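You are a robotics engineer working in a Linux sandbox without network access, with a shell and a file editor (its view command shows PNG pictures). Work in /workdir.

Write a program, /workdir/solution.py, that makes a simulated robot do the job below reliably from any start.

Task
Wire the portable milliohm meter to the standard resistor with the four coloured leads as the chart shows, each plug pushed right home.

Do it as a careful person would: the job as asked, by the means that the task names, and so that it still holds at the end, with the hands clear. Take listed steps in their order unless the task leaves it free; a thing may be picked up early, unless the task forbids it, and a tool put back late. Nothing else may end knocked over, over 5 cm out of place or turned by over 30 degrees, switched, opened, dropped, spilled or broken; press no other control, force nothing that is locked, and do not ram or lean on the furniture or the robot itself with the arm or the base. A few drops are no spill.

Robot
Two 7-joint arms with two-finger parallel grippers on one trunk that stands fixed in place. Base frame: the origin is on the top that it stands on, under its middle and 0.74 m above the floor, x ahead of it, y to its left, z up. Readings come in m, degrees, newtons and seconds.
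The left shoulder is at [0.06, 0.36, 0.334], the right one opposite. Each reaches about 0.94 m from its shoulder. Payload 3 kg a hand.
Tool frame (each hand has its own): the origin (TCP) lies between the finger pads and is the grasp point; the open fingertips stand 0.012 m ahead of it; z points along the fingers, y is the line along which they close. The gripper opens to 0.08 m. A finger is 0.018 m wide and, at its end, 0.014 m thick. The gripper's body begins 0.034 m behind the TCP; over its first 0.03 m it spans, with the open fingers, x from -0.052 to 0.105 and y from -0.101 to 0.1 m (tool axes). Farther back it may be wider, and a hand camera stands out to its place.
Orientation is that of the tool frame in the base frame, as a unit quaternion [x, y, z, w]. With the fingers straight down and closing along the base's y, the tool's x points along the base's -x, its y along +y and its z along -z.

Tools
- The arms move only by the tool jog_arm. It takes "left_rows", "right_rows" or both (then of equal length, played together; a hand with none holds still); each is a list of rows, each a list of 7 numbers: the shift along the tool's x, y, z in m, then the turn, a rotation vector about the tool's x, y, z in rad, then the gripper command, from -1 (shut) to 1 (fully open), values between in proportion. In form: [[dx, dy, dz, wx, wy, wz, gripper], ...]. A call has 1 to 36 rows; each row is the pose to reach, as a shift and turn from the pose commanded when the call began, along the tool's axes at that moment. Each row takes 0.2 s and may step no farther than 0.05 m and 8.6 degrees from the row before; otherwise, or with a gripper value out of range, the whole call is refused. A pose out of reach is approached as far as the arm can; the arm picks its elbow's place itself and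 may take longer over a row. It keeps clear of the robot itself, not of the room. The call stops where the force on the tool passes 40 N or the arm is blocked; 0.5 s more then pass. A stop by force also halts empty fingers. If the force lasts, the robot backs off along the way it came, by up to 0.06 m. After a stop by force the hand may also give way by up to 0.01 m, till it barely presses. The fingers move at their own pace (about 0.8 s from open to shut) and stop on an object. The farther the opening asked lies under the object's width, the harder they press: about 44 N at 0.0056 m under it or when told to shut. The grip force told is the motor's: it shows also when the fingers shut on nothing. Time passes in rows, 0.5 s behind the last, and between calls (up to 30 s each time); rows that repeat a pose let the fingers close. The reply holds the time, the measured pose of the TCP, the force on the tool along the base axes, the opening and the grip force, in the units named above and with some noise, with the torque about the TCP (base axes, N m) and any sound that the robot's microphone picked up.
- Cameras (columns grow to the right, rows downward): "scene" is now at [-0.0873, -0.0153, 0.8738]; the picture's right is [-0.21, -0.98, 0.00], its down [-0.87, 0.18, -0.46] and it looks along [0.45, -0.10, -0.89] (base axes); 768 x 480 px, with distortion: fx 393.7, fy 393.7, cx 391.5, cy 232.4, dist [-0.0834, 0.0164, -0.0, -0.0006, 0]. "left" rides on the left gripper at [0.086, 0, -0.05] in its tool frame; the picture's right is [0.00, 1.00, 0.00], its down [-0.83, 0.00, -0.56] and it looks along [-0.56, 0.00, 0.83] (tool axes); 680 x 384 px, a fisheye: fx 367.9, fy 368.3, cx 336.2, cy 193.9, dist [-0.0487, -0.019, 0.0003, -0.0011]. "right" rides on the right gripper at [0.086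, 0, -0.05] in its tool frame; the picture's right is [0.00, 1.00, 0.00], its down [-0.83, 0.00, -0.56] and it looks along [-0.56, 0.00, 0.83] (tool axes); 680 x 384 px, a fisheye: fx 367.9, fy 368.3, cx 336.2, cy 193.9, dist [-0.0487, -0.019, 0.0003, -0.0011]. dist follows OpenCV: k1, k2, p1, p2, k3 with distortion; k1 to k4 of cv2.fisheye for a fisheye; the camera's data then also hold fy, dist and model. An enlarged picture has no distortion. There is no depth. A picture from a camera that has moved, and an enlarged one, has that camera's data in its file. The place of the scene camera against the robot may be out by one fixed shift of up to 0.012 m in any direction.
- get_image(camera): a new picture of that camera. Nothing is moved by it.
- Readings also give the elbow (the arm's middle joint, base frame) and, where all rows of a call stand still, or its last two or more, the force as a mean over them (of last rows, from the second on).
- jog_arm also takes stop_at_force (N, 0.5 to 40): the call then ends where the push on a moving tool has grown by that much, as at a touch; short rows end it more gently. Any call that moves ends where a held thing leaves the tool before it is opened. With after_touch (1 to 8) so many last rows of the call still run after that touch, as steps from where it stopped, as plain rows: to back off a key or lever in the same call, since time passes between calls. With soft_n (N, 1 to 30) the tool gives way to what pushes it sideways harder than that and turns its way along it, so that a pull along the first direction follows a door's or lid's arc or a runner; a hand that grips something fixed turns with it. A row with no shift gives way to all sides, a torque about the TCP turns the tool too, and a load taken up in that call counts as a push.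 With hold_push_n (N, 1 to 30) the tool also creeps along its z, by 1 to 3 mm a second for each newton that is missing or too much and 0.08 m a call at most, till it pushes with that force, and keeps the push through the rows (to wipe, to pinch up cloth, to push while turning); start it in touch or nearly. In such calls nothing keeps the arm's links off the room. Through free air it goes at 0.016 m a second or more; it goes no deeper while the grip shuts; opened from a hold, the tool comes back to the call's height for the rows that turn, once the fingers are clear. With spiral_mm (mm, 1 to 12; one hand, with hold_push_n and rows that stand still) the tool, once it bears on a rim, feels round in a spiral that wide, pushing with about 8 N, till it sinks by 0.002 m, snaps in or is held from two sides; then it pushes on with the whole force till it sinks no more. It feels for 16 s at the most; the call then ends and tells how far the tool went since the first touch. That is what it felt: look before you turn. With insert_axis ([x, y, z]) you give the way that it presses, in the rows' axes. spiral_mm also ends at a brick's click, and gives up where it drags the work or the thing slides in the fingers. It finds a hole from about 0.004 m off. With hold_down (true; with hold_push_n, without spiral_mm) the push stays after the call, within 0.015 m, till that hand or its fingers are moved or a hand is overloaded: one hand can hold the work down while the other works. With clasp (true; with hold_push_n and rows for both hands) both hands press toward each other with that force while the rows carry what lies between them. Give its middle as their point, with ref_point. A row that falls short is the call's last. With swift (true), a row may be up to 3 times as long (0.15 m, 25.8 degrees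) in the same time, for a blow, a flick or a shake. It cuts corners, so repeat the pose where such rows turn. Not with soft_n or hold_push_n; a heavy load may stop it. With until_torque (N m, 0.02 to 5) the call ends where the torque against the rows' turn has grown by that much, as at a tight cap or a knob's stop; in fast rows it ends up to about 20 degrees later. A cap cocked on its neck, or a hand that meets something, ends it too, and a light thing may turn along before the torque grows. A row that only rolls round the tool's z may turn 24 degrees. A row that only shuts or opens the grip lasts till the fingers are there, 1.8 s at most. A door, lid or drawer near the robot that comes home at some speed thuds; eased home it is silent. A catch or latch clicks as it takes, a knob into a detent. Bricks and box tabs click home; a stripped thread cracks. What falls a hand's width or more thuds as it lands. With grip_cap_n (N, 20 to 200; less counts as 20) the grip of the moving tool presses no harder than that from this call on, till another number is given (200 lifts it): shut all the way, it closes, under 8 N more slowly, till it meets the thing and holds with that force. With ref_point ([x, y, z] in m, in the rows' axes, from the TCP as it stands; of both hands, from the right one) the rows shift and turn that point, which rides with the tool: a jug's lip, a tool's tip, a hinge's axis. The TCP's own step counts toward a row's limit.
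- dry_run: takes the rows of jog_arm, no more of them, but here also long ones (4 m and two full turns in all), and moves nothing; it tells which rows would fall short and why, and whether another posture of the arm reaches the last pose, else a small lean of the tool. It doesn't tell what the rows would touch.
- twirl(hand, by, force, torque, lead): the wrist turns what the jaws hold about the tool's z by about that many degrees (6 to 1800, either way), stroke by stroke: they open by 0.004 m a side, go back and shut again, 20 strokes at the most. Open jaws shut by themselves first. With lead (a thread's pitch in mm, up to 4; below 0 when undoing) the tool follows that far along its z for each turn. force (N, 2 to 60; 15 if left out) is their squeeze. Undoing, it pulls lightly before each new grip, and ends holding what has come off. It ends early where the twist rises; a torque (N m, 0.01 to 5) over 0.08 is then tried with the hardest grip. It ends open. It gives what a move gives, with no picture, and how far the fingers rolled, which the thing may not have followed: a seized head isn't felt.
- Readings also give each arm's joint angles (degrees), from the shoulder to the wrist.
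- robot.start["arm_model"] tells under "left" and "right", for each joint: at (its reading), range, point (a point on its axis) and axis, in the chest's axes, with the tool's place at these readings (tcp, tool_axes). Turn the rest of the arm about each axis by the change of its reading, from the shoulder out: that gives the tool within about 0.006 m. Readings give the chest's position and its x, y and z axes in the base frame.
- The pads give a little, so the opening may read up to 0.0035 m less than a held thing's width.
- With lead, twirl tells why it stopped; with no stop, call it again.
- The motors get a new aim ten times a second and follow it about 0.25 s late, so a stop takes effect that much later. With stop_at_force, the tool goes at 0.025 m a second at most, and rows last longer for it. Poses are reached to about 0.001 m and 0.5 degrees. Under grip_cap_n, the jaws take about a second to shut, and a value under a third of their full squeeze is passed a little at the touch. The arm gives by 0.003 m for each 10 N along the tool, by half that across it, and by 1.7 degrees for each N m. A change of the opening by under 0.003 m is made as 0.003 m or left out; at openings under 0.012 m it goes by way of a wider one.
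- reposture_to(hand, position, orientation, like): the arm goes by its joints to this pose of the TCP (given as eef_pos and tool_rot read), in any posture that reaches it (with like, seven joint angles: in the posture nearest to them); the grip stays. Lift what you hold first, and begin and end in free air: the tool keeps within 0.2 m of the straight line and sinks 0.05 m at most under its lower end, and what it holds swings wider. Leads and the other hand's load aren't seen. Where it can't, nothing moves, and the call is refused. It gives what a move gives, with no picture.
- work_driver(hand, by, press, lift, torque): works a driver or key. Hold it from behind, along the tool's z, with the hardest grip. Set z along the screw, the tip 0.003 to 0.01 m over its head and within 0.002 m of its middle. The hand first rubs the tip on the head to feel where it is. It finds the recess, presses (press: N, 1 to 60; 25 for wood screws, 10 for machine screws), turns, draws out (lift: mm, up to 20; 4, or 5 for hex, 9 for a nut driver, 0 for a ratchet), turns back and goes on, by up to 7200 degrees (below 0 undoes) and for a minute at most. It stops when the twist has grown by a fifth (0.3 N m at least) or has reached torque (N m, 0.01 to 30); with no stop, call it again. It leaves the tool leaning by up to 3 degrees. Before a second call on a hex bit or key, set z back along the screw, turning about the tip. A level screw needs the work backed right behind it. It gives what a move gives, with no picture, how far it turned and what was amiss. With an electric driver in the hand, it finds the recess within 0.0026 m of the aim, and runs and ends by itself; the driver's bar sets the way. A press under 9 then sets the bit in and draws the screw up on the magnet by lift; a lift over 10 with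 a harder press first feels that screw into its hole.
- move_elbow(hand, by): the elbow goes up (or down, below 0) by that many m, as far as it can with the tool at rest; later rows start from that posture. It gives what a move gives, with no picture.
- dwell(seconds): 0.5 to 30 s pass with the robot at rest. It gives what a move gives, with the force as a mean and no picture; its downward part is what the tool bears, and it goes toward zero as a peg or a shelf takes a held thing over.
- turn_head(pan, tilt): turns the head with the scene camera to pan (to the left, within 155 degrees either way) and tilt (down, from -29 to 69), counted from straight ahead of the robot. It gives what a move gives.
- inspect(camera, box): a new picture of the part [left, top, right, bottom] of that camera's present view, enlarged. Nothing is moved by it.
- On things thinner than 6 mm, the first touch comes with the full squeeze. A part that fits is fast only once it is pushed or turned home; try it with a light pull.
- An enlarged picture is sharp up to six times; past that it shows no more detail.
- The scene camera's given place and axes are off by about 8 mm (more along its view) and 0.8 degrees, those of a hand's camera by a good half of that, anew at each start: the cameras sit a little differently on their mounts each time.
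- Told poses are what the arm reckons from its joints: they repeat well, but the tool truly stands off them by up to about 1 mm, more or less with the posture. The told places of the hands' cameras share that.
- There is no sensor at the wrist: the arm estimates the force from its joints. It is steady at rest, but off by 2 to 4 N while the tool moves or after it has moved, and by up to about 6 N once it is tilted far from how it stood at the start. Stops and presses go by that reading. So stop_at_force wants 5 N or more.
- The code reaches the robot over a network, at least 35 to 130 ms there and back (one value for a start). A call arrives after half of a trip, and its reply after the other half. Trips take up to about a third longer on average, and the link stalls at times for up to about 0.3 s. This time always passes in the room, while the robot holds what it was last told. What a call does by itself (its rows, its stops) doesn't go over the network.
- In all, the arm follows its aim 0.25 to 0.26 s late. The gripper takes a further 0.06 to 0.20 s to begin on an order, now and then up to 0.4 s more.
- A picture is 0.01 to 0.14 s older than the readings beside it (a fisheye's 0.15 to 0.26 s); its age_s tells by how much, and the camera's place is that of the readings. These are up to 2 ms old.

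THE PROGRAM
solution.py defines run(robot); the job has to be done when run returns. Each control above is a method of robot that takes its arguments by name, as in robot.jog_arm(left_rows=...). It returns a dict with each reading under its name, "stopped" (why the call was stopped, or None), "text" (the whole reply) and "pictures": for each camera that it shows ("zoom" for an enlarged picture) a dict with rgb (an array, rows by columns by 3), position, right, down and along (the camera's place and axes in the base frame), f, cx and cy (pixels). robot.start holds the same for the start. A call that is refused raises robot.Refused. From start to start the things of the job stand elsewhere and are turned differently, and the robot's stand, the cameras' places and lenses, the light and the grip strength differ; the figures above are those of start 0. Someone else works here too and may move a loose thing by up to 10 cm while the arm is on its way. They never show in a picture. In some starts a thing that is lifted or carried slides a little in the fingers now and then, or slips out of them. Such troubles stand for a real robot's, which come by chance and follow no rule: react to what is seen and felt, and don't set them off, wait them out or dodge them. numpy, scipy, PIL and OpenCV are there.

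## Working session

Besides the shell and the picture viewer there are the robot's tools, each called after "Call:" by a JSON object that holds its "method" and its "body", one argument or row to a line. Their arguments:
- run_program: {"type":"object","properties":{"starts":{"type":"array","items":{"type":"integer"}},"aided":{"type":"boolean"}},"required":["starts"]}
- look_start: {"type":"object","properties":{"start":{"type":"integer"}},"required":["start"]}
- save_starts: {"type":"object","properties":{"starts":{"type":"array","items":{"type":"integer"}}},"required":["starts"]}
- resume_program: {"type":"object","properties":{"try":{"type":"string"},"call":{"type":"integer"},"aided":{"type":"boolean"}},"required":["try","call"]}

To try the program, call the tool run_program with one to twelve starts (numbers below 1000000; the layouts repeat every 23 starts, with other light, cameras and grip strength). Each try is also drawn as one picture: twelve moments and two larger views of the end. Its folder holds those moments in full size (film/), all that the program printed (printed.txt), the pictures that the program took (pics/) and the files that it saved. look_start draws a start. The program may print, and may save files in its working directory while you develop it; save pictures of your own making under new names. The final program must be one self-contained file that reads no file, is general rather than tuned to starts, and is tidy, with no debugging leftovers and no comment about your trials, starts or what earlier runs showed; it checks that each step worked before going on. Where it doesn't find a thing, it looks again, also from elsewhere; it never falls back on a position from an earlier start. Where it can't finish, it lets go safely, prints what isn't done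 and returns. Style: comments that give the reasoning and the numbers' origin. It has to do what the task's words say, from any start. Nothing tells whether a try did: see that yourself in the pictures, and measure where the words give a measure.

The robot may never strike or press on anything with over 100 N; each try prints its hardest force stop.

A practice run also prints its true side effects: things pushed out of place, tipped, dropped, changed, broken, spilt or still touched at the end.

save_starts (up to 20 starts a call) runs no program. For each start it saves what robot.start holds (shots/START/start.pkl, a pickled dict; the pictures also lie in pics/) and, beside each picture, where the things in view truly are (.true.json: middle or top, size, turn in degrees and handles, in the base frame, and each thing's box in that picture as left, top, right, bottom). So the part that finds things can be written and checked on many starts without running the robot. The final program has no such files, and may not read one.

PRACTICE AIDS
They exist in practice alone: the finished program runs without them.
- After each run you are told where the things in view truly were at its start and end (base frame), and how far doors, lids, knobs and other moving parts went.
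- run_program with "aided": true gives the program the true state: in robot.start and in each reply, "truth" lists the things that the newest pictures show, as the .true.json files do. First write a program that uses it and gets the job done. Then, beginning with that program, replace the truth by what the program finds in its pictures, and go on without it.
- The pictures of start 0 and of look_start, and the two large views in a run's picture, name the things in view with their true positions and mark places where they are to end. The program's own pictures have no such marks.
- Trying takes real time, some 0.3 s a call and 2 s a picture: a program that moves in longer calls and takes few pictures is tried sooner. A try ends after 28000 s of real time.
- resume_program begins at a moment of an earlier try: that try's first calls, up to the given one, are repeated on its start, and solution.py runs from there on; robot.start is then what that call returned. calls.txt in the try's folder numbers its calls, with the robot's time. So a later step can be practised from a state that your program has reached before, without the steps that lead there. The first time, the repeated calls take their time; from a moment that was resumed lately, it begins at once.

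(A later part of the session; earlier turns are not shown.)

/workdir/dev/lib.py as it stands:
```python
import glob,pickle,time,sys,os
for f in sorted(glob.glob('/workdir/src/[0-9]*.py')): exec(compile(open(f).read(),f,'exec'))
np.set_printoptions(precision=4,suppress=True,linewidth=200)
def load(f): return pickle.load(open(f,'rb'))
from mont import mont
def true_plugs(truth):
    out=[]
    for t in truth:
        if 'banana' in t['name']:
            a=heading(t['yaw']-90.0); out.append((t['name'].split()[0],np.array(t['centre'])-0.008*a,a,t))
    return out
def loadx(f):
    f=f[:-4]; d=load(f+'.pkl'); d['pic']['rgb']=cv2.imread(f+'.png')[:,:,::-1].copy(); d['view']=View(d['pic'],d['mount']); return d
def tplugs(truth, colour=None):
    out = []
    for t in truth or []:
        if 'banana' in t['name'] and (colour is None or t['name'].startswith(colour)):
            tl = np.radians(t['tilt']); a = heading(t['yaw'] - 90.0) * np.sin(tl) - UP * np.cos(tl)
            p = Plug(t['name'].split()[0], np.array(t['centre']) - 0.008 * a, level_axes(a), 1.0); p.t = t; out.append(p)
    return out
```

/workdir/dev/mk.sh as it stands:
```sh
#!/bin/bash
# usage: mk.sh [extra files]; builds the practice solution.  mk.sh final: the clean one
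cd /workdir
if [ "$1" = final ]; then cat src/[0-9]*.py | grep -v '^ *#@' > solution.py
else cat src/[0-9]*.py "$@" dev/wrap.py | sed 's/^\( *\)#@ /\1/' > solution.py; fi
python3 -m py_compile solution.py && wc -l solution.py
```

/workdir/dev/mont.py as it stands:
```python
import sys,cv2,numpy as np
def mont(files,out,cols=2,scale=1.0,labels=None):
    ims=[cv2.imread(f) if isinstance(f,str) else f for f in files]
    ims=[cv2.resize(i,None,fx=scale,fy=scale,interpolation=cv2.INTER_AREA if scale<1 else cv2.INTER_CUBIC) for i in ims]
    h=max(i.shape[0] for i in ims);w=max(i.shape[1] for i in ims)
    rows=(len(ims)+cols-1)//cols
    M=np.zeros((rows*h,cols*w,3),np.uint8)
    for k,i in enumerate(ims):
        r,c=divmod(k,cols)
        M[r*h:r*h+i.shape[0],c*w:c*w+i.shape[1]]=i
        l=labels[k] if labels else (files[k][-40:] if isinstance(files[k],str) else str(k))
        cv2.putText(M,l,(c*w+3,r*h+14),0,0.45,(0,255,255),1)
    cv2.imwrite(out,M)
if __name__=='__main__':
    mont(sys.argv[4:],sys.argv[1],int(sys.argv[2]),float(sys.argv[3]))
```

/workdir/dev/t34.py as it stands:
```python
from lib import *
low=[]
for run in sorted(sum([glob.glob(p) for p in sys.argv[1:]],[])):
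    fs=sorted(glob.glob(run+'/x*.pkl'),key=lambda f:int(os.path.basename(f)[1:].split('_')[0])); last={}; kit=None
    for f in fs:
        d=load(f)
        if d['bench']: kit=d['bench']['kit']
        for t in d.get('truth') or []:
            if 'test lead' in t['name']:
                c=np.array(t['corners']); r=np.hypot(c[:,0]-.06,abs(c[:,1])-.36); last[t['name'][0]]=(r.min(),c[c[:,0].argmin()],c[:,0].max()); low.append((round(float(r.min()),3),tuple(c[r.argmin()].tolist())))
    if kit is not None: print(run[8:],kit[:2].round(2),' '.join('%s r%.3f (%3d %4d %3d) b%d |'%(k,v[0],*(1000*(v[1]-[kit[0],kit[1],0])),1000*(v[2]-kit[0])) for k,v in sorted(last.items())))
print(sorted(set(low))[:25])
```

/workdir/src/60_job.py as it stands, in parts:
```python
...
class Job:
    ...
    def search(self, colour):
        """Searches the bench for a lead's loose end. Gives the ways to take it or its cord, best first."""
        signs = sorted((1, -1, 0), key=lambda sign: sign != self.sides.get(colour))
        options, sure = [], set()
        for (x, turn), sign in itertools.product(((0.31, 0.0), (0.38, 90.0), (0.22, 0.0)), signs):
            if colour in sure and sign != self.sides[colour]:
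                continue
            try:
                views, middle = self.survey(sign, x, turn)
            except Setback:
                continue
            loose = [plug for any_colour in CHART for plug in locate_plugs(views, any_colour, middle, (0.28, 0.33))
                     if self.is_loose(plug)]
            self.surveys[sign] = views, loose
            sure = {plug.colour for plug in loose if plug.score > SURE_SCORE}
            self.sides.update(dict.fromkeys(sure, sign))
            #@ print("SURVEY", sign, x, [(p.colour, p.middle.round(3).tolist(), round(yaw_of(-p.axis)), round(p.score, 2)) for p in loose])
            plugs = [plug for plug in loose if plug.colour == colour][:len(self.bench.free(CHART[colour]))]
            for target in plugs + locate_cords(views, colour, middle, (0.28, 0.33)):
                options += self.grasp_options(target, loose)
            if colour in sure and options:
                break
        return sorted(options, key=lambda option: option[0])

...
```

View /tmp/m1.png

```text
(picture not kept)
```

```bash
cd /workdir && sed -i '/#@ self.other(arm).look(home\[:3\], 0.06)/d' src/60_job.py && bash dev/mk.sh
```

```text
1595 solution.py
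```

Call:
{"method": "run_program", "body": {
  "starts": [28,30,42,44,51,53,65,67,25,27,29,33],
  "aided": true
}}

```text
start 28: the program ran to its end; ended at 1076 s after 673 calls; force stops 1, the hardest at 40 N; side effects: none; picture: runs/032_start28/film.png
truly, at the start (base frame, m): yellow test lead middle [0.235, 0.277, 0.003]; yellow banana plug middle [0.093, 0.215, 0.006], turned -59.0 degrees; yellow banana plug middle [0.114, 0.18, 0.006], turned -59.0 degrees; red test lead middle [0.41, 0.195, 0.003]; red banana plug middle [0.28, 0.254, 0.006], turned -84.0 degrees; red banana plug middle [0.284, 0.214, 0.006], turned -84.0 degrees; black test lead middle [0.331, -0.59, 0.003]; black banana plug middle [0.178, -0.561, 0.006], turned -93.0 degrees; black banana plug middle [0.176, -0.601, 0.006], turned -93.0 degrees; green test lead middle [0.41, -0.679, 0.003]; green banana plug middle [0.262, -0.634, 0.006], turned -99.0 degrees; green banana plug middle [0.255, -0.673, 0.006], turned -99.0 degrees; wiring chart middle [0.591, -0.157, 0.133], turned -89.0 degrees; portable milliohm meter middle [0.267, -0.1, 0.04], turned -90.0 degrees; four-wire kit board middle [0.322, -0.19, 0.006], turned -90.0 degrees
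truly, at the end (base frame, m): yellow test lead middle [0.168, -0.164, 0.087]; yellow banana plug middle [0.232, -0.078, 0.075], turned 94.0 degrees; yellow banana plug middle [0.239, -0.27, 0.075], turned -178.0 degrees; red test lead middle [0.23, -0.167, 0.127]; red banana plug middle [0.298, -0.27, 0.075], turned -90.0 degrees; red banana plug middle [0.233, -0.033, 0.075], turned 91.0 degrees; black test lead middle [0.197, -0.263, 0.09]; black banana plug middle [0.233, -0.168, 0.075], turned 2.0 degrees; black banana plug middle [0.297, -0.35, 0.075], turned 88.0 degrees; green test lead middle [0.177, -0.234, 0.078]; green banana plug middle [0.239, -0.35, 0.075], turned 84.0 degrees; green banana plug middle [0.232, -0.123, 0.075], turned -176.0 degrees
truly, parts that move: tumble drum turns from 0 (shut) to 360 (open) degrees: 0 at the start, 0 to 0 on the way, 0 at the end

start 30: the program ran to its end; ended at 953 s after 596 calls; force stops 1, the hardest at 40 N; side effects: none; picture: runs/032_start30/film.png
truly, at the start (base frame, m): yellow test lead middle [0.407, 0.351, 0.003]; yellow banana plug middle [0.26, 0.3, 0.006], turned -63.0 degrees; yellow banana plug middle [0.278, 0.264, 0.006], turned -63.0 degrees; red test lead middle [0.236, 0.225, 0.003]; red banana plug middle [0.081, 0.229, 0.006], turned -84.0 degrees; red banana plug middle [0.085, 0.189, 0.006], turned -84.0 degrees; black test lead middle [0.246, -0.664, 0.003]; black banana plug middle [0.14, -0.554, 0.006], turned -124.0 degrees; black banana plug middle [0.107, -0.59, 0.006], turned -117.0 degrees; green test lead middle [0.293, -0.642, 0.004]; green banana plug middle [0.143, -0.636, 0.006], turned -78.0 degrees; green banana plug middle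 [0.139, -0.681, 0.006], turned -87.0 degrees; wiring chart middle [0.589, -0.15, 0.133], turned -90.0 degrees; portable milliohm meter middle [0.267, -0.1, 0.04], turned -90.0 degrees; four-wire kit board middle [0.322, -0.19, 0.006], turned -90.0 degrees; notebook middle [0.585, 0.255, 0.007], turned 2.0 degrees
truly, at the end (base frame, m): yellow test lead middle [0.176, -0.193, 0.111]; yellow banana plug middle [0.239, -0.27, 0.075], turned -94.0 degrees; yellow banana plug middle [0.232, -0.078, 0.075], turned 96.0 degrees; red test lead middle [0.207, -0.169, 0.111]; red banana plug middle [0.297, -0.27, 0.075], turned -90.0 degrees; red banana plug middle [0.232, -0.033, 0.075], turned 91.0 degrees; black test lead middle [0.249, -0.301, 0.109]; black banana plug middle [0.297, -0.35, 0.075], turned 91.0 degrees; black banana plug middle [0.232, -0.168, 0.075], turned -178.0 degrees; green test lead middle [0.184, -0.227, 0.081]; green banana plug middle [0.239, -0.35, 0.075], turned 82.0 degrees; green banana plug middle [0.232, -0.123, 0.075], turned -86.0 degrees
truly, parts that move: tumble drum turns from 0 (shut) to 360 (open) degrees: 0 at the start, 0 to 0 on the way, 0 at the end

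start 42: the program ran to its end; ended at 852 s after 539 calls; force stops 0; side effects: kelvin black lead is still touched; picture: runs/032_start42/film.png
truly, at the start (base frame, m): yellow test lead middle [0.235, 0.134, 0.003]; yellow banana plug middle [0.111, 0.227, 0.006], turned -119.0 degrees; yellow banana plug middle [0.091, 0.192, 0.006], turned -119.0 degrees; red test lead middle [0.42, 0.209, 0.003]; red banana plug middle [0.312, 0.252, 0.006], turned -129.0 degrees; red banana plug middle [0.287, 0.221, 0.006], turned -128.0 degrees; black test lead middle [0.24, -0.647, 0.003]; black banana plug middle [0.107, -0.592, 0.006], turned -123.0 degrees; black banana plug middle [0.085, -0.626, 0.006], turned -123.0 degrees; green test lead middle [0.35, -0.762, 0.003]; green banana plug middle [0.227, -0.669, 0.006], turned -120.0 degrees; green banana plug middle [0.207, -0.704, 0.006], turned -120.0 degrees; wiring chart middle [0.589, -0.15, 0.133], turned -90.0 degrees; portable milliohm meter middle [0.267, -0.1, 0.04], turned -90.0 degrees; notebook middle [0.585, 0.255, 0.007], turned 2.0 degrees; four-wire kit board middle [0.322, -0.19, 0.006], turned -90.0 degrees
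truly, at the end (base frame, m): yellow test lead middle [0.167, -0.185, 0.086]; yellow banana plug middle [0.232, -0.078, 0.075], turned 99.0 degrees; yellow banana plug middle [0.239, -0.27, 0.075], turned -96.0 degrees; red test lead middle [0.242, -0.141, 0.095]; red banana plug middle [0.232, -0.033, 0.075], turned 87.0 degrees; red banana plug middle [0.297, -0.27, 0.075], turned -91.0 degrees; black test lead middle [0.192, -0.289, 0.153]; black banana plug middle [0.297, -0.35, 0.075], turned 84.0 degrees; black banana plug middle [0.232, -0.168, 0.075], turned -174.0 degrees; green test lead middle [0.228, -0.273, 0.093]; green banana plug middle [0.239, -0.35, 0.075], turned 91.0 degrees; green banana plug middle [0.232, -0.123, 0.075], turned -172.0 degrees
truly, parts that move: tumble drum turns from 0 (shut) to 360 (open) degrees: 0 at the start, 0 to 0 on the way, 0 at the end

start 44: the program ran to its end; ended at 1007 s after 602 calls; force stops 0; side effects: kelvin black lead is still touched; picture: runs/032_start44/film.png
truly, at the start (base frame, m): yellow test lead middle [0.251, 0.188, 0.003]; yellow banana plug middle [0.106, 0.241, 0.006], turned -103.0 degrees; yellow banana plug middle [0.097, 0.202, 0.006], turned -103.0 degrees; red test lead middle [0.328, 0.291, 0.003]; red banana plug middle [0.184, 0.234, 0.007], turned -61.0 degrees; red banana plug middle [0.202, 0.199, 0.006], turned -61.0 degrees; black test lead middle [0.346, -0.614, 0.003]; black banana plug middle [0.204, -0.547, 0.006], turned -104.0 degrees; black banana plug middle [0.195, -0.588, 0.006], turned -106.0 degrees; green test lead middle [0.219, -0.59, 0.003]; green banana plug middle [0.068, -0.629, 0.006], turned -68.0 degrees; green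 banana plug middle [0.084, -0.666, 0.006], turned -68.0 degrees; wiring chart middle [0.589, -0.15, 0.133], turned -90.0 degrees; portable milliohm meter middle [0.267, -0.1, 0.04], turned -90.0 degrees; four-wire kit board middle [0.322, -0.19, 0.006], turned -90.0 degrees
truly, at the end (base frame, m): yellow test lead middle [0.183, -0.19, 0.092]; yellow banana plug middle [0.239, -0.271, 0.075], turned -95.0 degrees; yellow banana plug middle [0.232, -0.078, 0.075], turned 99.0 degrees; red test lead middle [0.208, -0.173, 0.12]; red banana plug middle [0.297, -0.27, 0.075], turned -90.0 degrees; red banana plug middle [0.232, -0.033, 0.075], turned 93.0 degrees; black test lead middle [0.201, -0.274, 0.109]; black banana plug middle [0.297, -0.35, 0.075], turned 172.0 degrees; black banana plug middle [0.232, -0.168, 0.075], turned -84.0 degrees; green test lead middle [0.17, -0.232, 0.086]; green banana plug middle [0.232, -0.123, 0.075], turned 5.0 degrees; green banana plug middle [0.239, -0.35, 0.075], turned 81.0 degrees
truly, parts that move: tumble drum turns from 0 (shut) to 360 (open) degrees: 0 at the start, 0 to 0 on the way, 0 at the end

start 51: the program ran to its end; ended at 1105 s after 727 calls; force stops 0; side effects: kelvin black lead is still touched; picture: runs/032_start51/film.png
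truly, at the start (base frame, m): yellow test lead middle [0.235, 0.277, 0.003]; yellow banana plug middle [0.093, 0.215, 0.006], turned -59.0 degrees; yellow banana plug middle [0.114, 0.18, 0.006], turned -59.0 degrees; red test lead middle [0.41, 0.195, 0.003]; red banana plug middle [0.28, 0.254, 0.006], turned -84.0 degrees; red banana plug middle [0.284, 0.214, 0.006], turned -84.0 degrees; black test lead middle [0.331, -0.59, 0.003]; black banana plug middle [0.178, -0.561, 0.006], turned -93.0 degrees; black banana plug middle [0.176, -0.601, 0.006], turned -93.0 degrees; green test lead middle [0.41, -0.679, 0.003]; green banana plug middle [0.262, -0.634, 0.006], turned -99.0 degrees; green banana plug middle [0.255, -0.673, 0.006], turned -99.0 degrees; wiring chart middle [0.591, -0.157, 0.133], turned -89.0 degrees; standard resistor middle [0.267, -0.31, 0.04], turned -90.0 degrees; four-wire kit board middle [0.322, -0.19, 0.006], turned -90.0 degrees; notebook middle [0.585, 0.255, 0.007], turned 2.0 degrees
truly, at the end (base frame, m): yellow test lead middle [0.178, -0.183, 0.07]; yellow banana plug middle [0.232, -0.078, 0.075], turned 105.0 degrees; yellow banana plug middle [0.239, -0.27, 0.075], turned -96.0 degrees; red test lead middle [0.245, -0.137, 0.112]; red banana plug middle [0.298, -0.27, 0.075], turned 90.0 degrees; red banana plug middle [0.232, -0.033, 0.075], turned 91.0 degrees; black test lead middle [0.2, -0.257, 0.089]; black banana plug middle [0.233, -0.168, 0.075], turned -88.0 degrees; black banana plug middle [0.297, -0.35, 0.075], turned 80.0 degrees; green test lead middle [0.21, -0.261, 0.093]; green banana plug middle [0.239, -0.35, 0.075], turned 93.0 degrees; green banana plug middle [0.232, -0.123, 0.075], turned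 -175.0 degrees
truly, parts that move: tumble drum turns from 0 (shut) to 360 (open) degrees: 0 at the start, 0 to 0 on the way, 0 at the end

start 53: the program ran to its end; ended at 1698 s after 1167 calls; force stops 0; side effects: none; picture: runs/032_start53/film.png
truly, at the start (base frame, m): yellow test lead middle [0.407, 0.351, 0.003]; yellow banana plug middle [0.26, 0.3, 0.006], turned -63.0 degrees; yellow banana plug middle [0.278, 0.264, 0.006], turned -63.0 degrees; red test lead middle [0.236, 0.225, 0.003]; red banana plug middle [0.081, 0.229, 0.006], turned -84.0 degrees; red banana plug middle [0.085, 0.189, 0.006], turned -84.0 degrees; black test lead middle [0.246, -0.664, 0.003]; black banana plug middle [0.14, -0.554, 0.006], turned -124.0 degrees; black banana plug middle [0.107, -0.59, 0.006], turned -117.0 degrees; green test lead middle [0.293, -0.642, 0.004]; green banana plug middle [0.143, -0.636, 0.006], turned -78.0 degrees; green banana plug middle [0.139, -0.681, 0.006], turned -87.0 degrees; wiring chart middle [0.589, -0.15, 0.133], turned -90.0 degrees
truly, at the end (base frame, m): yellow test lead middle [0.181, -0.188, 0.091]; yellow banana plug middle [0.239, -0.27, 0.075], turned -92.0 degrees; yellow banana plug middle [0.232, -0.078, 0.075], turned 94.0 degrees; red test lead middle [0.208, -0.171, 0.13]; red banana plug middle [0.297, -0.27, 0.075], turned 0.0 degrees; red banana plug middle [0.232, -0.033, 0.075], turned 89.0 degrees; black test lead middle [0.206, -0.232, 0.095]; black banana plug middle [0.297, -0.35, 0.075], turned 90.0 degrees; black banana plug middle [0.233, -0.168, 0.075], turned 90.0 degrees; green test lead middle [0.167, -0.233, 0.085]; green banana plug middle [0.232, -0.123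, 0.075], turned 2.0 degrees; green banana plug middle [0.239, -0.35, 0.075], turned 85.0 degrees
truly, parts that move: tumble drum turns from 0 (shut) to 360 (open) degrees: 0 at the start, 0 to 0 on the way, 0 at the end

start 65: the program ran to its end; ended at 977 s after 626 calls; force stops 0; side effects: kelvin black lead is still touched; picture: runs/032_start65/film.png
truly, at the start (base frame, m): yellow test lead middle [0.235, 0.134, 0.003]; yellow banana plug middle [0.111, 0.227, 0.006], turned -119.0 degrees; yellow banana plug middle [0.091, 0.192, 0.006], turned -119.0 degrees; red test lead middle [0.42, 0.209, 0.003]; red banana plug middle [0.312, 0.252, 0.006], turned -129.0 degrees; red banana plug middle [0.287, 0.221, 0.006], turned -129.0 degrees; black test lead middle [0.24, -0.647, 0.003]; black banana plug middle [0.107, -0.592, 0.006], turned -123.0 degrees; black banana plug middle [0.085, -0.626, 0.006], turned -123.0 degrees; green test lead middle [0.35, -0.762, 0.003]; green banana plug middle [0.227, -0.669, 0.006], turned -120.0 degrees; green banana plug middle [0.207, -0.704, 0.006], turned -120.0 degrees; wiring chart middle [0.589, -0.15, 0.133], turned -90.0 degrees; portable milliohm meter middle [0.267, -0.1, 0.04], turned -90.0 degrees; four-wire kit board middle [0.322, -0.19, 0.006], turned -90.0 degrees
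truly, at the end (base frame, m): yellow test lead middle [0.169, -0.175, 0.08]; yellow banana plug middle [0.232, -0.078, 0.075], turned 101.0 degrees; yellow banana plug middle [0.239, -0.27, 0.075], turned 83.0 degrees; red test lead middle [0.276, -0.108, 0.09]; red banana plug middle [0.297, -0.27, 0.075], turned -90.0 degrees; red banana plug middle [0.232, -0.033, 0.075], turned 90.0 degrees; black test lead middle [0.195, -0.274, 0.096]; black banana plug middle [0.232, -0.168, 0.075], turned 92.0 degrees; black banana plug middle [0.297, -0.35, 0.075], turned 79.0 degrees; green test lead middle [0.227, -0.269, 0.093]; green banana plug middle [0.239, -0.35, 0.075], turned 92.0 degrees; green banana plug middle [0.232, -0.123, 0.075], turned -174.0 degrees
truly, parts that move: tumble drum turns from 0 (shut) to 360 (open) degrees: 0 at the start, 0 to 0 on the way, 0 at the end

start 67: the program ran to its end; ended at 1636 s after 1050 calls; force stops 0; side effects: kelvin black lead is still touched; picture: runs/032_start67/film.png
truly, at the start (base frame, m): yellow test lead middle [0.251, 0.188, 0.003]; yellow banana plug middle [0.106, 0.241, 0.006], turned -103.0 degrees; yellow banana plug middle [0.097, 0.202, 0.006], turned -103.0 degrees; red test lead middle [0.328, 0.291, 0.003]; red banana plug middle [0.184, 0.234, 0.007], turned -61.0 degrees; red banana plug middle [0.202, 0.199, 0.006], turned -61.0 degrees; black test lead middle [0.346, -0.614, 0.003]; black banana plug middle [0.204, -0.547, 0.006], turned -104.0 degrees; black banana plug middle [0.195, -0.588, 0.006], turned -106.0 degrees; green test lead middle [0.219, -0.59, 0.003]; green banana plug middle [0.068, -0.629, 0.006], turned -68.0 degrees; green banana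 plug middle [0.084, -0.666, 0.006], turned -68.0 degrees; wiring chart middle [0.589, -0.15, 0.133], turned -90.0 degrees; portable milliohm meter middle [0.267, -0.1, 0.04], turned -90.0 degrees; four-wire kit board middle [0.322, -0.19, 0.006], turned -90.0 degrees
truly, at the end (base frame, m): yellow test lead middle [0.172, -0.183, 0.08]; yellow banana plug middle [0.239, -0.27, 0.075], turned -6.0 degrees; yellow banana plug middle [0.232, -0.078, 0.075], turned 101.0 degrees; red test lead middle [0.204, -0.171, 0.115]; red banana plug middle [0.297, -0.27, 0.075], turned -90.0 degrees; red banana plug middle [0.232, -0.033, 0.075], turned 90.0 degrees; black test lead middle [0.196, -0.266, 0.096]; black banana plug middle [0.297, -0.35, 0.075], turned -97.0 degrees; black banana plug middle [0.233, -0.168, 0.075], turned -176.0 degrees; green test lead middle [0.175, -0.236, 0.084]; green banana plug middle [0.232, -0.123, 0.075], turned 7.0 degrees; green banana plug middle [0.239, -0.35, 0.075], turned 81.0 degrees
truly, parts that move: tumble drum turns from 0 (shut) to 360 (open) degrees: 0 at the start, 0 to 0 on the way, 0 at the end

start 25: the program ran to its end; ended at 1194 s after 779 calls; force stops 0; side effects: none; picture: runs/032_start25/film.png
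truly, at the start (base frame, m): yellow test lead middle [0.309, 0.474, 0.003]; yellow banana plug middle [0.185, 0.383, 0.006], turned -61.0 degrees; red test lead middle [0.403, 0.435, 0.003]; red banana plug middle [0.248, 0.429, 0.006], turned -80.0 degrees; red banana plug middle [0.255, 0.389, 0.006], turned -80.0 degrees; black test lead middle [0.307, -0.356, 0.003]; black banana plug middle [0.161, -0.408, 0.006], turned -63.0 degrees; black banana plug middle [0.179, -0.443, 0.006], turned -63.0 degrees; green test lead middle [0.469, -0.553, 0.003]; green banana plug middle [0.317, -0.522, 0.006], turned -94.0 degrees; green banana plug middle [0.314, -0.562, 0.006], turned -94.0 degrees; wiring chart middle [0.639, 0.0, 0.133], turned -90.0 degrees; standard resistor middle [0.317, -0.16, 0.04], turned -90.0 degrees; notebook middle [0.635, 0.405, 0.007], turned 2.0 degrees; portable milliohm meter middle [0.317, 0.05, 0.04], turned -90.0 degrees; four-wire kit board middle [0.372, -0.04, 0.006], turned -90.0 degrees
truly, at the end (base frame, m): yellow test lead middle [0.221, -0.036, 0.09]; yellow banana plug middle [0.282, 0.072, 0.075], turned 96.0 degrees; yellow banana plug middle [0.289, -0.12, 0.075], turned -94.0 degrees; red test lead middle [0.323, 0.004, 0.119]; red banana plug middle [0.347, -0.12, 0.075], turned 90.0 degrees; red banana plug middle [0.283, 0.117, 0.075], turned 90.0 degrees; black test lead middle [0.246, -0.111, 0.093]; black banana plug middle [0.283, -0.018, 0.075], turned 3.0 degrees; black banana plug middle [0.347, -0.2, 0.075], turned 86.0 degrees; green test lead middle [0.234, -0.084, 0.082]; green banana plug middle [0.289, -0.2, 0.075], turned 81.0 degrees; green banana plug middle [0.282, 0.027, 0.075], turned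 -85.0 degrees

start 27: the program ran to its end; ended at 820 s after 518 calls; force stops 0; side effects: none; picture: runs/032_start27/film.png
truly, at the start (base frame, m): yellow test lead middle [0.292, 0.245, 0.003]; yellow banana plug middle [0.141, 0.274, 0.006], turned -93.0 degrees; yellow banana plug middle [0.139, 0.234, 0.006], turned -93.0 degrees; red test lead middle [0.395, 0.311, 0.003]; red banana plug middle [0.24, 0.303, 0.006], turned -79.0 degrees; red banana plug middle [0.247, 0.264, 0.006], turned -79.0 degrees; black test lead middle [0.355, -0.609, 0.003]; black banana plug middle [0.228, -0.52, 0.006], turned -114.0 degrees; black banana plug middle [0.211, -0.555, 0.006], turned -116.0 degrees; green test lead middle [0.439, -0.593, 0.004]; green banana plug middle [0.283, -0.621, 0.006], turned -71.0 degrees; green banana plug middle [0.303, -0.657, 0.006], turned -80.0 degrees; standard resistor middle [0.317, -0.26, 0.04], turned -90.0 degrees; wiring chart middle [0.639, -0.1, 0.133], turned -90.0 degrees; four-wire kit board middle [0.372, -0.14, 0.006], turned -90.0 degrees; portable milliohm meter middle [0.317, -0.05, 0.04], turned -90.0 degrees
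truly, at the end (base frame, m): yellow test lead middle [0.228, -0.141, 0.113]; yellow banana plug middle [0.29, -0.22, 0.075], turned -92.0 degrees; yellow banana plug middle [0.283, -0.028, 0.075], turned 92.0 degrees; red test lead middle [0.245, -0.121, 0.124]; red banana plug middle [0.283, 0.017, 0.075], turned 90.0 degrees; red banana plug middle [0.348, -0.22, 0.075], turned 179.0 degrees; black test lead middle [0.235, -0.209, 0.11]; black banana plug middle [0.283, -0.118, 0.075], turned 1.0 degrees; black banana plug middle [0.348, -0.3, 0.075], turned 89.0 degrees; green test lead middle [0.229, -0.177, 0.085]; green banana plug middle [0.29, -0.3, 0.075], turned 86.0 degrees; green banana plug middle [0.282, -0.073, 0.075], turned -87.0 degrees

start 29: the program ran to its end; ended at 842 s after 516 calls; force stops 0; side effects: none; picture: runs/032_start29/film.png
truly, at the start (base frame, m): yellow test lead middle [0.471, 0.399, 0.003]; yellow banana plug middle [0.353, 0.441, 0.006], turned -116.0 degrees; yellow banana plug middle [0.335, 0.405, 0.006], turned -116.0 degrees; red test lead middle [0.349, 0.325, 0.003]; red banana plug middle [0.193, 0.334, 0.006], turned -67.0 degrees; red banana plug middle [0.209, 0.297, 0.006], turned -67.0 degrees; black test lead middle [0.377, -0.518, 0.003]; black banana plug middle [0.233, -0.461, 0.006], turned -104.0 degrees; black banana plug middle [0.223, -0.5, 0.006], turned -104.0 degrees; green test lead middle [0.536, -0.583, 0.003]; green banana plug middle [0.382, -0.57, 0.006], turned -89.0 degrees; green banana plug middle [0.384, -0.61, 0.006], turned -87.0 degrees; wiring chart middle [0.639, -0.05, 0.133], turned -90.0 degrees; portable milliohm meter middle [0.317, 0.0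, 0.04], turned -90.0 degrees; standard resistor middle [0.317, -0.21, 0.04], turned -90.0 degrees; four-wire kit board middle [0.372, -0.09, 0.006], turned -90.0 degrees
truly, at the end (base frame, m): yellow test lead middle [0.22, -0.09, 0.082]; yellow banana plug middle [0.282, 0.022, 0.075], turned 91.0 degrees; yellow banana plug middle [0.29, -0.17, 0.075], turned 178.0 degrees; red test lead middle [0.249, -0.068, 0.127]; red banana plug middle [0.283, 0.067, 0.075], turned 91.0 degrees; red banana plug middle [0.348, -0.171, 0.075], turned 90.0 degrees; black test lead middle [0.244, -0.16, 0.096]; black banana plug middle [0.283, -0.068, 0.075], turned 92.0 degrees; black banana plug middle [0.348, -0.25, 0.075], turned 89.0 degrees; green test lead middle [0.234, -0.132, 0.082]; green banana plug middle [0.29, -0.25, 0.075], turned 85.0 degrees; green banana plug middle [0.282, -0.023, 0.075], turned -87.0 degrees
truly, parts that move: tumble drum turns from 0 (shut) to 360 (open) degrees: 0 at the start, 0 to 0 on the way, 0 at the end

start 33: the program ran to its end; ended at 966 s after 591 calls; force stops 0; side effects: none; picture: runs/032_start33/film.png
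truly, at the start (base frame, m): yellow test lead middle [0.4, 0.477, 0.003]; yellow banana plug middle [0.249, 0.51, 0.006], turned -82.0 degrees; yellow banana plug middle [0.254, 0.47, 0.006], turned -82.0 degrees; red test lead middle [0.42, 0.357, 0.003]; red banana plug middle [0.28, 0.358, 0.006], turned -60.0 degrees; red banana plug middle [0.3, 0.323, 0.006], turned -60.0 degrees; black test lead middle [0.339, -0.355, 0.003]; black banana plug middle [0.202, -0.427, 0.006], turned -54.0 degrees; black banana plug middle [0.226, -0.46, 0.006], turned -54.0 degrees; green test lead middle [0.264, -0.486, 0.003]; green banana plug middle [0.108, -0.485, 0.006], turned -62.0 degrees; green banana plug middle [0.126, -0.52, 0.006], turned -62.0 degrees; wiring chart middle [0.589, 0.0, 0.133], turned -90.0 degrees; portable milliohm meter middle [0.267, 0.05, 0.04], turned -90.0 degrees; four-wire kit board middle [0.322, -0.04, 0.006], turned -90.0 degrees; notebook middle [0.585, 0.405, 0.007], turned 2.0 degrees
truly, at the end (base frame, m): yellow test lead middle [0.176, -0.043, 0.079]; yellow banana plug middle [0.233, 0.072, 0.075], turned 94.0 degrees; yellow banana plug middle [0.239, -0.12, 0.075], turned -92.0 degrees; red test lead middle [0.222, 0.007, 0.128]; red banana plug middle [0.233, 0.117, 0.075], turned 90.0 degrees; red banana plug middle [0.297, -0.12, 0.075], turned 90.0 degrees; black test lead middle [0.194, -0.113, 0.096]; black banana plug middle [0.233, -0.018, 0.075], turned -89.0 degrees; black banana plug middle [0.297, -0.2, 0.075], turned 88.0 degrees; green test lead middle [0.182, -0.097, 0.08]; green banana plug middle [0.232, 0.027, 0.075], turned -89.0 degrees; green banana plug middle [0.239, -0.2, 0.075], turned -5.0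 degrees
truly, parts that move: tumble drum turns from 0 (shut) to 360 (open) degrees: 0 at the start, 0 to 0 on the way, 0 at the end
```

```bash
cd /workdir; cp -r src /tmp/src032; (cd dev; python3 t34.py '../runs/032*' | head -12); grep -h -B6 -A3 "passed its limit" runs/032_start{28,30}/printed.txt | cut -c1-260; for d in runs/032*; do echo "-- $d"; grep "^Setb\|^PLOUGH\|^SNAG\|^TOW\|=====" $d/printed.txt | cut -c1-75 | sed 's/===== //; s/Setback: /!/; s/ left\| right//' | tr '\n' ';' | cut -c1-1500; echo; done; fs=""; for d in runs/032_start{28,30,42,44,51,53,65,67}; do fs="$fs $(ls $d/x*check_kit.png | sort -V | tail -1)"; done; python3 dev/mont.py /tmp/m1.png 4 0.6 $fs
```

```text
032_start25 [0.32 0.05] b r0.254 (-142 -160  46) b29 | g r0.271 (-64  -43 127) b-28 | r r0.320 (-47   67 145) b29 | y r0.326 (-167  -67  54) b-28 |
032_start27 [ 0.32 -0.05] b r0.157 (-159 -185  82) b31 | g r0.212 (-104  -64  97) b-27 | r r0.234 (-152  -82 129) b31 | y r0.224 (-118 -132  77) b-25 |
032_start28 [ 0.27 -0.1 ] b r0.105 (-136 -167  35) b31 | g r0.161 (-71  -45 116) b-27 | r r0.216 (-64   29 144) b31 | y r0.180 (-177  -81  54) b-27 |
032_start29 [0.32 0.  ] b r0.240 (-136 -153  34) b30 | g r0.241 (-68  -43 126) b-28 | r r0.274 (-136 -114 118) b30 | y r0.252 (-175 -122  45) b-35 |
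032_start30 [ 0.27 -0.1 ] b r0.138 (-69 -253 107) b28 | g r0.170 (-80  -46 112) b-28 | r r0.223 (-68   32 131) b30 | y r0.147 (-124 -139  73) b-26 |
032_start33 [0.27 0.05] b r0.226 (-153 -190  68) b30 | g r0.240 (-135 -180  15) b-28 | r r0.286 (-78   55 130) b29 | y r0.299 (-151  -85  22) b-28 |
032_start42 [ 0.27 -0.1 ] b r0.073 (-141 -227 192) b30 | g r0.113 (-93 -262 101) b-27 | r r0.210 (-85   58  96) b31 | y r0.168 (-171  -70  37) b-27 |
032_start44 [ 0.27 -0.1 ] b r0.107 (-131 -184  64) b29 | g r0.120 (-163 -124  35) b-28 | r r0.182 (-99 -112  83) b30 | y r0.165 (-80 -153 128) b-27 |
032_start51 [ 0.27 -0.1 ] b r0.105 (-141 -177  54) b31 | g r0.121 (-86 -274 107) b-27 | r r0.254 (-63   36 142) b31 | y r0.174 (-151  -68  10) b-27 |
032_start53 [ 0.27 -0.1 ] b r0.165 (-131 -112  80) b29 | g r0.122 (-173 -127  38) b-27 | r r0.178 (-106 -112  96) b30 | y r0.168 (-114 -119  30) b-27 |
032_start65 [ 0.27 -0.1 ] b r0.116 (-146 -161  47) b30 | g r0.113 (-93 -263 105) b-27 | r r0.253 (-82   88  97) b30 | y r0.170 (-156  -64  17) b-27 |
032_start67 [ 0.27 -0.1 ] b r0.104 (-139 -164  47) b30 | g r0.122 (-155 -127  26) b-27 | r r0.177 (-113 -109  73) b30 | y r0.170 (-158  -96  17) b-28 |
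      T [0.324, -0.665, 0.006] -71 90 | [0.297, -0.349, 0.096] -180 0
SIDE 0.3 -0.4 0.29 True
#454 enter/jog_ t=720.0 w=1646 r 1  [0.3067, -0.3493, 0.1126] F [-0.6, 3.8, 0.4] w 0.011 q [52, 12, -48, 150, 9, 73, -187] 
#455 enter/jog_ t=721.9 w=1653 r 7 {'stop_at_force': 6.0} [0.3074, -0.3497, 0.1037] F [-0.9, 2.0, 4.6] w 0.011 q [51, 14, -47, 149, 10, 72, -188] 
LEFT [ 0.4 -0.1 10.2]
#456 push_home/jog_ t=723.7 w=1660 r 8 {'stop_at_force': 9.0} [0.3074, -0.3498, 0.0969] F [-0.1, 1.8, -3.8] w 0.011 q [50, 15, -46, 149, 11, 71, -189] ["stopped in row 6 (right hand): the force on the tool changed by as much as was asked; the commanded pose no
#457 press/jog_ t=724.8 w=1664 r 6 {'hold_push_n': 30.0} [0.3073, -0.3498, 0.0938] F [-0.5, 2.0, 1.2] w 0.011 q [50, 16, -45, 149, 12, 71, -189] ['heard: snap', 'stopped in row 3 (right hand): the force on the tool passed its limit at 40 N (the readings are fr
#458 press/jog_ t=726.6 w=1670 r 6 {'hold_push_n': 30.0} [0.3077, -0.3498, 0.0937] F [-6.2, 1.4, 30.9] w 0.011 q [49, 17, -45, 148, 12, 71, -190] 
#459 press/jog_ t=727.4 w=1672 r 1  [0.3075, -0.3498, 0.0938] F [-0.9, 2.4, 5.1] w 0.011 q [49, 16, -45, 149, 12, 71, -189] 
#460 let_go/jog_ t=729.0 w=1676 r 2  [0.3075, -0.3498, 0.0937] F [-0.2, 2.4, 0.5] w 0.022 q [49, 16, -45, 149, 12, 71, -189] 
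--
#570 enter/jog_ t=905.3 w=2062 l 1  [0.306, -0.2696, 0.1114] F [-0.5, 0.2, -1.4] w 0.0114 q [62, 55, -5, 70, 41, 87, -137] 
#571 enter/jog_ t=907.1 w=2070 l 6 {'stop_at_force': 6.0} [0.3071, -0.2695, 0.1038] F [-0.1, 2.2, -0.3] w 0.0114 q [61, 55, -5, 70, 41, 85, -137] 
LEFT [ 0.8  0.4 10.4]
#572 push_home/jog_ t=909.1 w=2079 l 8 {'stop_at_force': 9.0} [0.3071, -0.27, 0.0964] F [-0.2, 0.4, -1.6] w 0.0114 q [61, 56, -4, 70, 41, 85, -137] ["stopped in row 7 (left hand): the force on the tool changed by as much as was asked; the commanded pose now li
#573 press/jog_ t=910.9 w=2088 l 6 {'hold_push_n': 30.0} [0.3074, -0.2707, 0.0919] F [-4.1, 13.3, 29.1] w 0.0114 q [61, 57, -4, 69, 41, 85, -137] ['heard: snap']
#574 press/jog_ t=912.7 w=2098 l 6 {'hold_push_n': 30.0} [0.3084, -0.2704, 0.0871] F [-3.2, 13.1, 29.7] w 0.0114 q [61, 57, -4, 69, 41, 85, -138] 
#575 press/jog_ t=914.5 w=2107 l 6 {'hold_push_n': 30.0} [0.3088, -0.2702, 0.0825] F [-1.0, 1.0, -0.9] w 0.0114 q [61, 58, -4, 68, 40, 84, -137] ['stopped in row 6 (left hand): the force on the tool passed its limit at 40 N (the readings are from after the sto
#576 press/jog_ t=916.3 w=2115 l 6 {'hold_push_n': 30.0} [0.309, -0.2704, 0.0824] F [-6.8, 13.9, 28.7] w 0.0114 q [60, 58, -3, 68, 40, 85, -137] 
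#577 press/jog_ t=917.1 w=2118 l 1  [0.3089, -0.2704, 0.0824] F [-4.4, 8.5, 17.5] w 0.0114 q [60, 58, -3, 68, 40, 85, -137] 
#578 let_go/jog_ t=918.7 w=2126 l 2  [0.309, -0.2703, 0.0825] F [-0.4, 0.5, -0.6] w 0.0224 q [60, 58, -3, 68, 40, 85, -137] 
-- runs/032_start25
green P2;!the arm stopped in row 4 (right hand): the held thing left t;green P2;green U-;yellow U+;PLOUGH 8 [-1.   7.4  0. ] [  1. -10.] [-6. 45.];PLOUGH 8 [-0.8  6.3  0. ] [  1. -10.] [-6. 45.];yellow P1;black C2;black I-;red I+;TOW Plug 5.7 [0.348 0.309 0.006] 180.0 25.0 0.0;red C1;!the red plug has turned too far in the fingers;red C1;!the arm stopped in row 6 (left hand): the held thing left the;red C1;!the red plug has turned too far in the fingers;red C1;

-- runs/032_start27
green P2;green U-;yellow U+;yellow P1;black C2;black I-;red I+;red C1;

-- runs/032_start28
green P2;green U-;TOW Plug 9.0 [0.12  0.184 0.006] -25.0 50.0 0.0;yellow U+;!the fingers did not close on the yellow lead alone;yellow P1;!the yellow plug or socket P1 cannot be seen;yellow P1;black C2;black I-;!something is in the way at the red lead;red I+;red C1;

-- runs/032_start29
green P2;green U-;yellow U+;yellow P1;black C2;black I-;red I+;red C1;

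-- runs/032_start30
green P2;green U-;yellow U+;yellow P1;black C2;black I-;TOW Plug 9.1 [0.092 0.189 0.006] -25.0 50.0 0.0;red I+;TOW Plug 4.5 [0.283 0.134 0.006] 0.0 25.0 0.0;red C1;

-- runs/032_start33
TOW Plug 9.2 [ 0.131 -0.517  0.006] 192.0 50.0 0.0;TOW Plug 5.7 [ 0.357 -0.549  0.006] 0.0 0.0 0.0;green P2;green U-;yellow U+;yellow P1;black C2;black I-;red I+;TOW Plug 7.5 [0.288 0.28  0.006] 180.0 50.0 0.0;red C1;

-- runs/032_start42
green P2;green U-;yellow U+;yellow P1;black C2;black I-;red I+;red C1;PLOUGH 7 [-9.6 -5.6  0. ] [16.  9.] [-39. -22.];

-- runs/032_start44
green P2;TOW Plug 4.2 [ 0.14  -0.67   0.006] 0.0 0.0 0.0;green U-;yellow U+;yellow P1;TOW Plug 10.7 [ 0.095 -0.582  0.006] 0.0 50.0 0.026;black C2;black I-;red I+;red C1;

-- runs/032_start51
green P2;green U-;TOW Plug 9.5 [0.12  0.183 0.006] -25.0 50.0 0.0;yellow U+;yellow P1;black C2;black I-;!something is in the way at the red lead;TOW Plug 13.4 [0.291 0.214 0.006] 0.0 25.0 -0.034;red I+;red C1;PLOUGH 12 [-10.3   0.7   0. ] [18. -1.] [-45.   3.];

-- runs/032_start53
green P2;!the arm stopped in row 4 (right hand): the held thing left t;green P2;!the arm stopped in row 4 (right hand): the held thing left t;green P2;green U-;yellow U+;yellow P1;!something is in the way at the black lead;!the black plug is not where it was seen;TOW Plug 9.1 [ 0.156 -0.604  0.006] 180.0 25.0 0.0;!the black plug is not where it was seen;TOW Plug 9.8 [0.091 0.189 0.006] -25.0 50.0 0.0;red I+;!the black plug is not where it was seen;black C2;TOW Plug 5.2 [ 0.215 -0.657  0.006] 0.0 0.0 0.0;black I-;red C1;

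-- runs/032_start65
green P2;green U-;yellow U+;TOW Plug 5.8 [0.341 0.247 0.006] 0.0 25.0 0.0;yellow P1;black C2;black I-;TOW Plug 6.8 [0.294 0.215 0.006] 0.0 25.0 0.026;red I+;TOW Plug 4.3 [0.303 0.116 0.006] 0.0 0.0 0.0;red C1;PLOUGH 4 [-11.2  -2.2   0. ] [18.  4.] [-44.  -9.];

-- runs/032_start67
green P2;TOW Plug 4.5 [ 0.136 -0.67   0.006] 0.0 0.0 0.0;green U-;yellow U+;yellow P1;!something is in the way at the black lead;!the black plug is not where it was seen;!something is in the way at the black lead;red I+;!the black plug is not where it was seen;TOW Cord 15.4 [ 0.191 -0.646  0.006] 0.0 0.0 0.0;black C2;black I-;TOW Plug 4.2 [0.31  0.128 0.006] 0.0 0.0 0.0;red C1;
```

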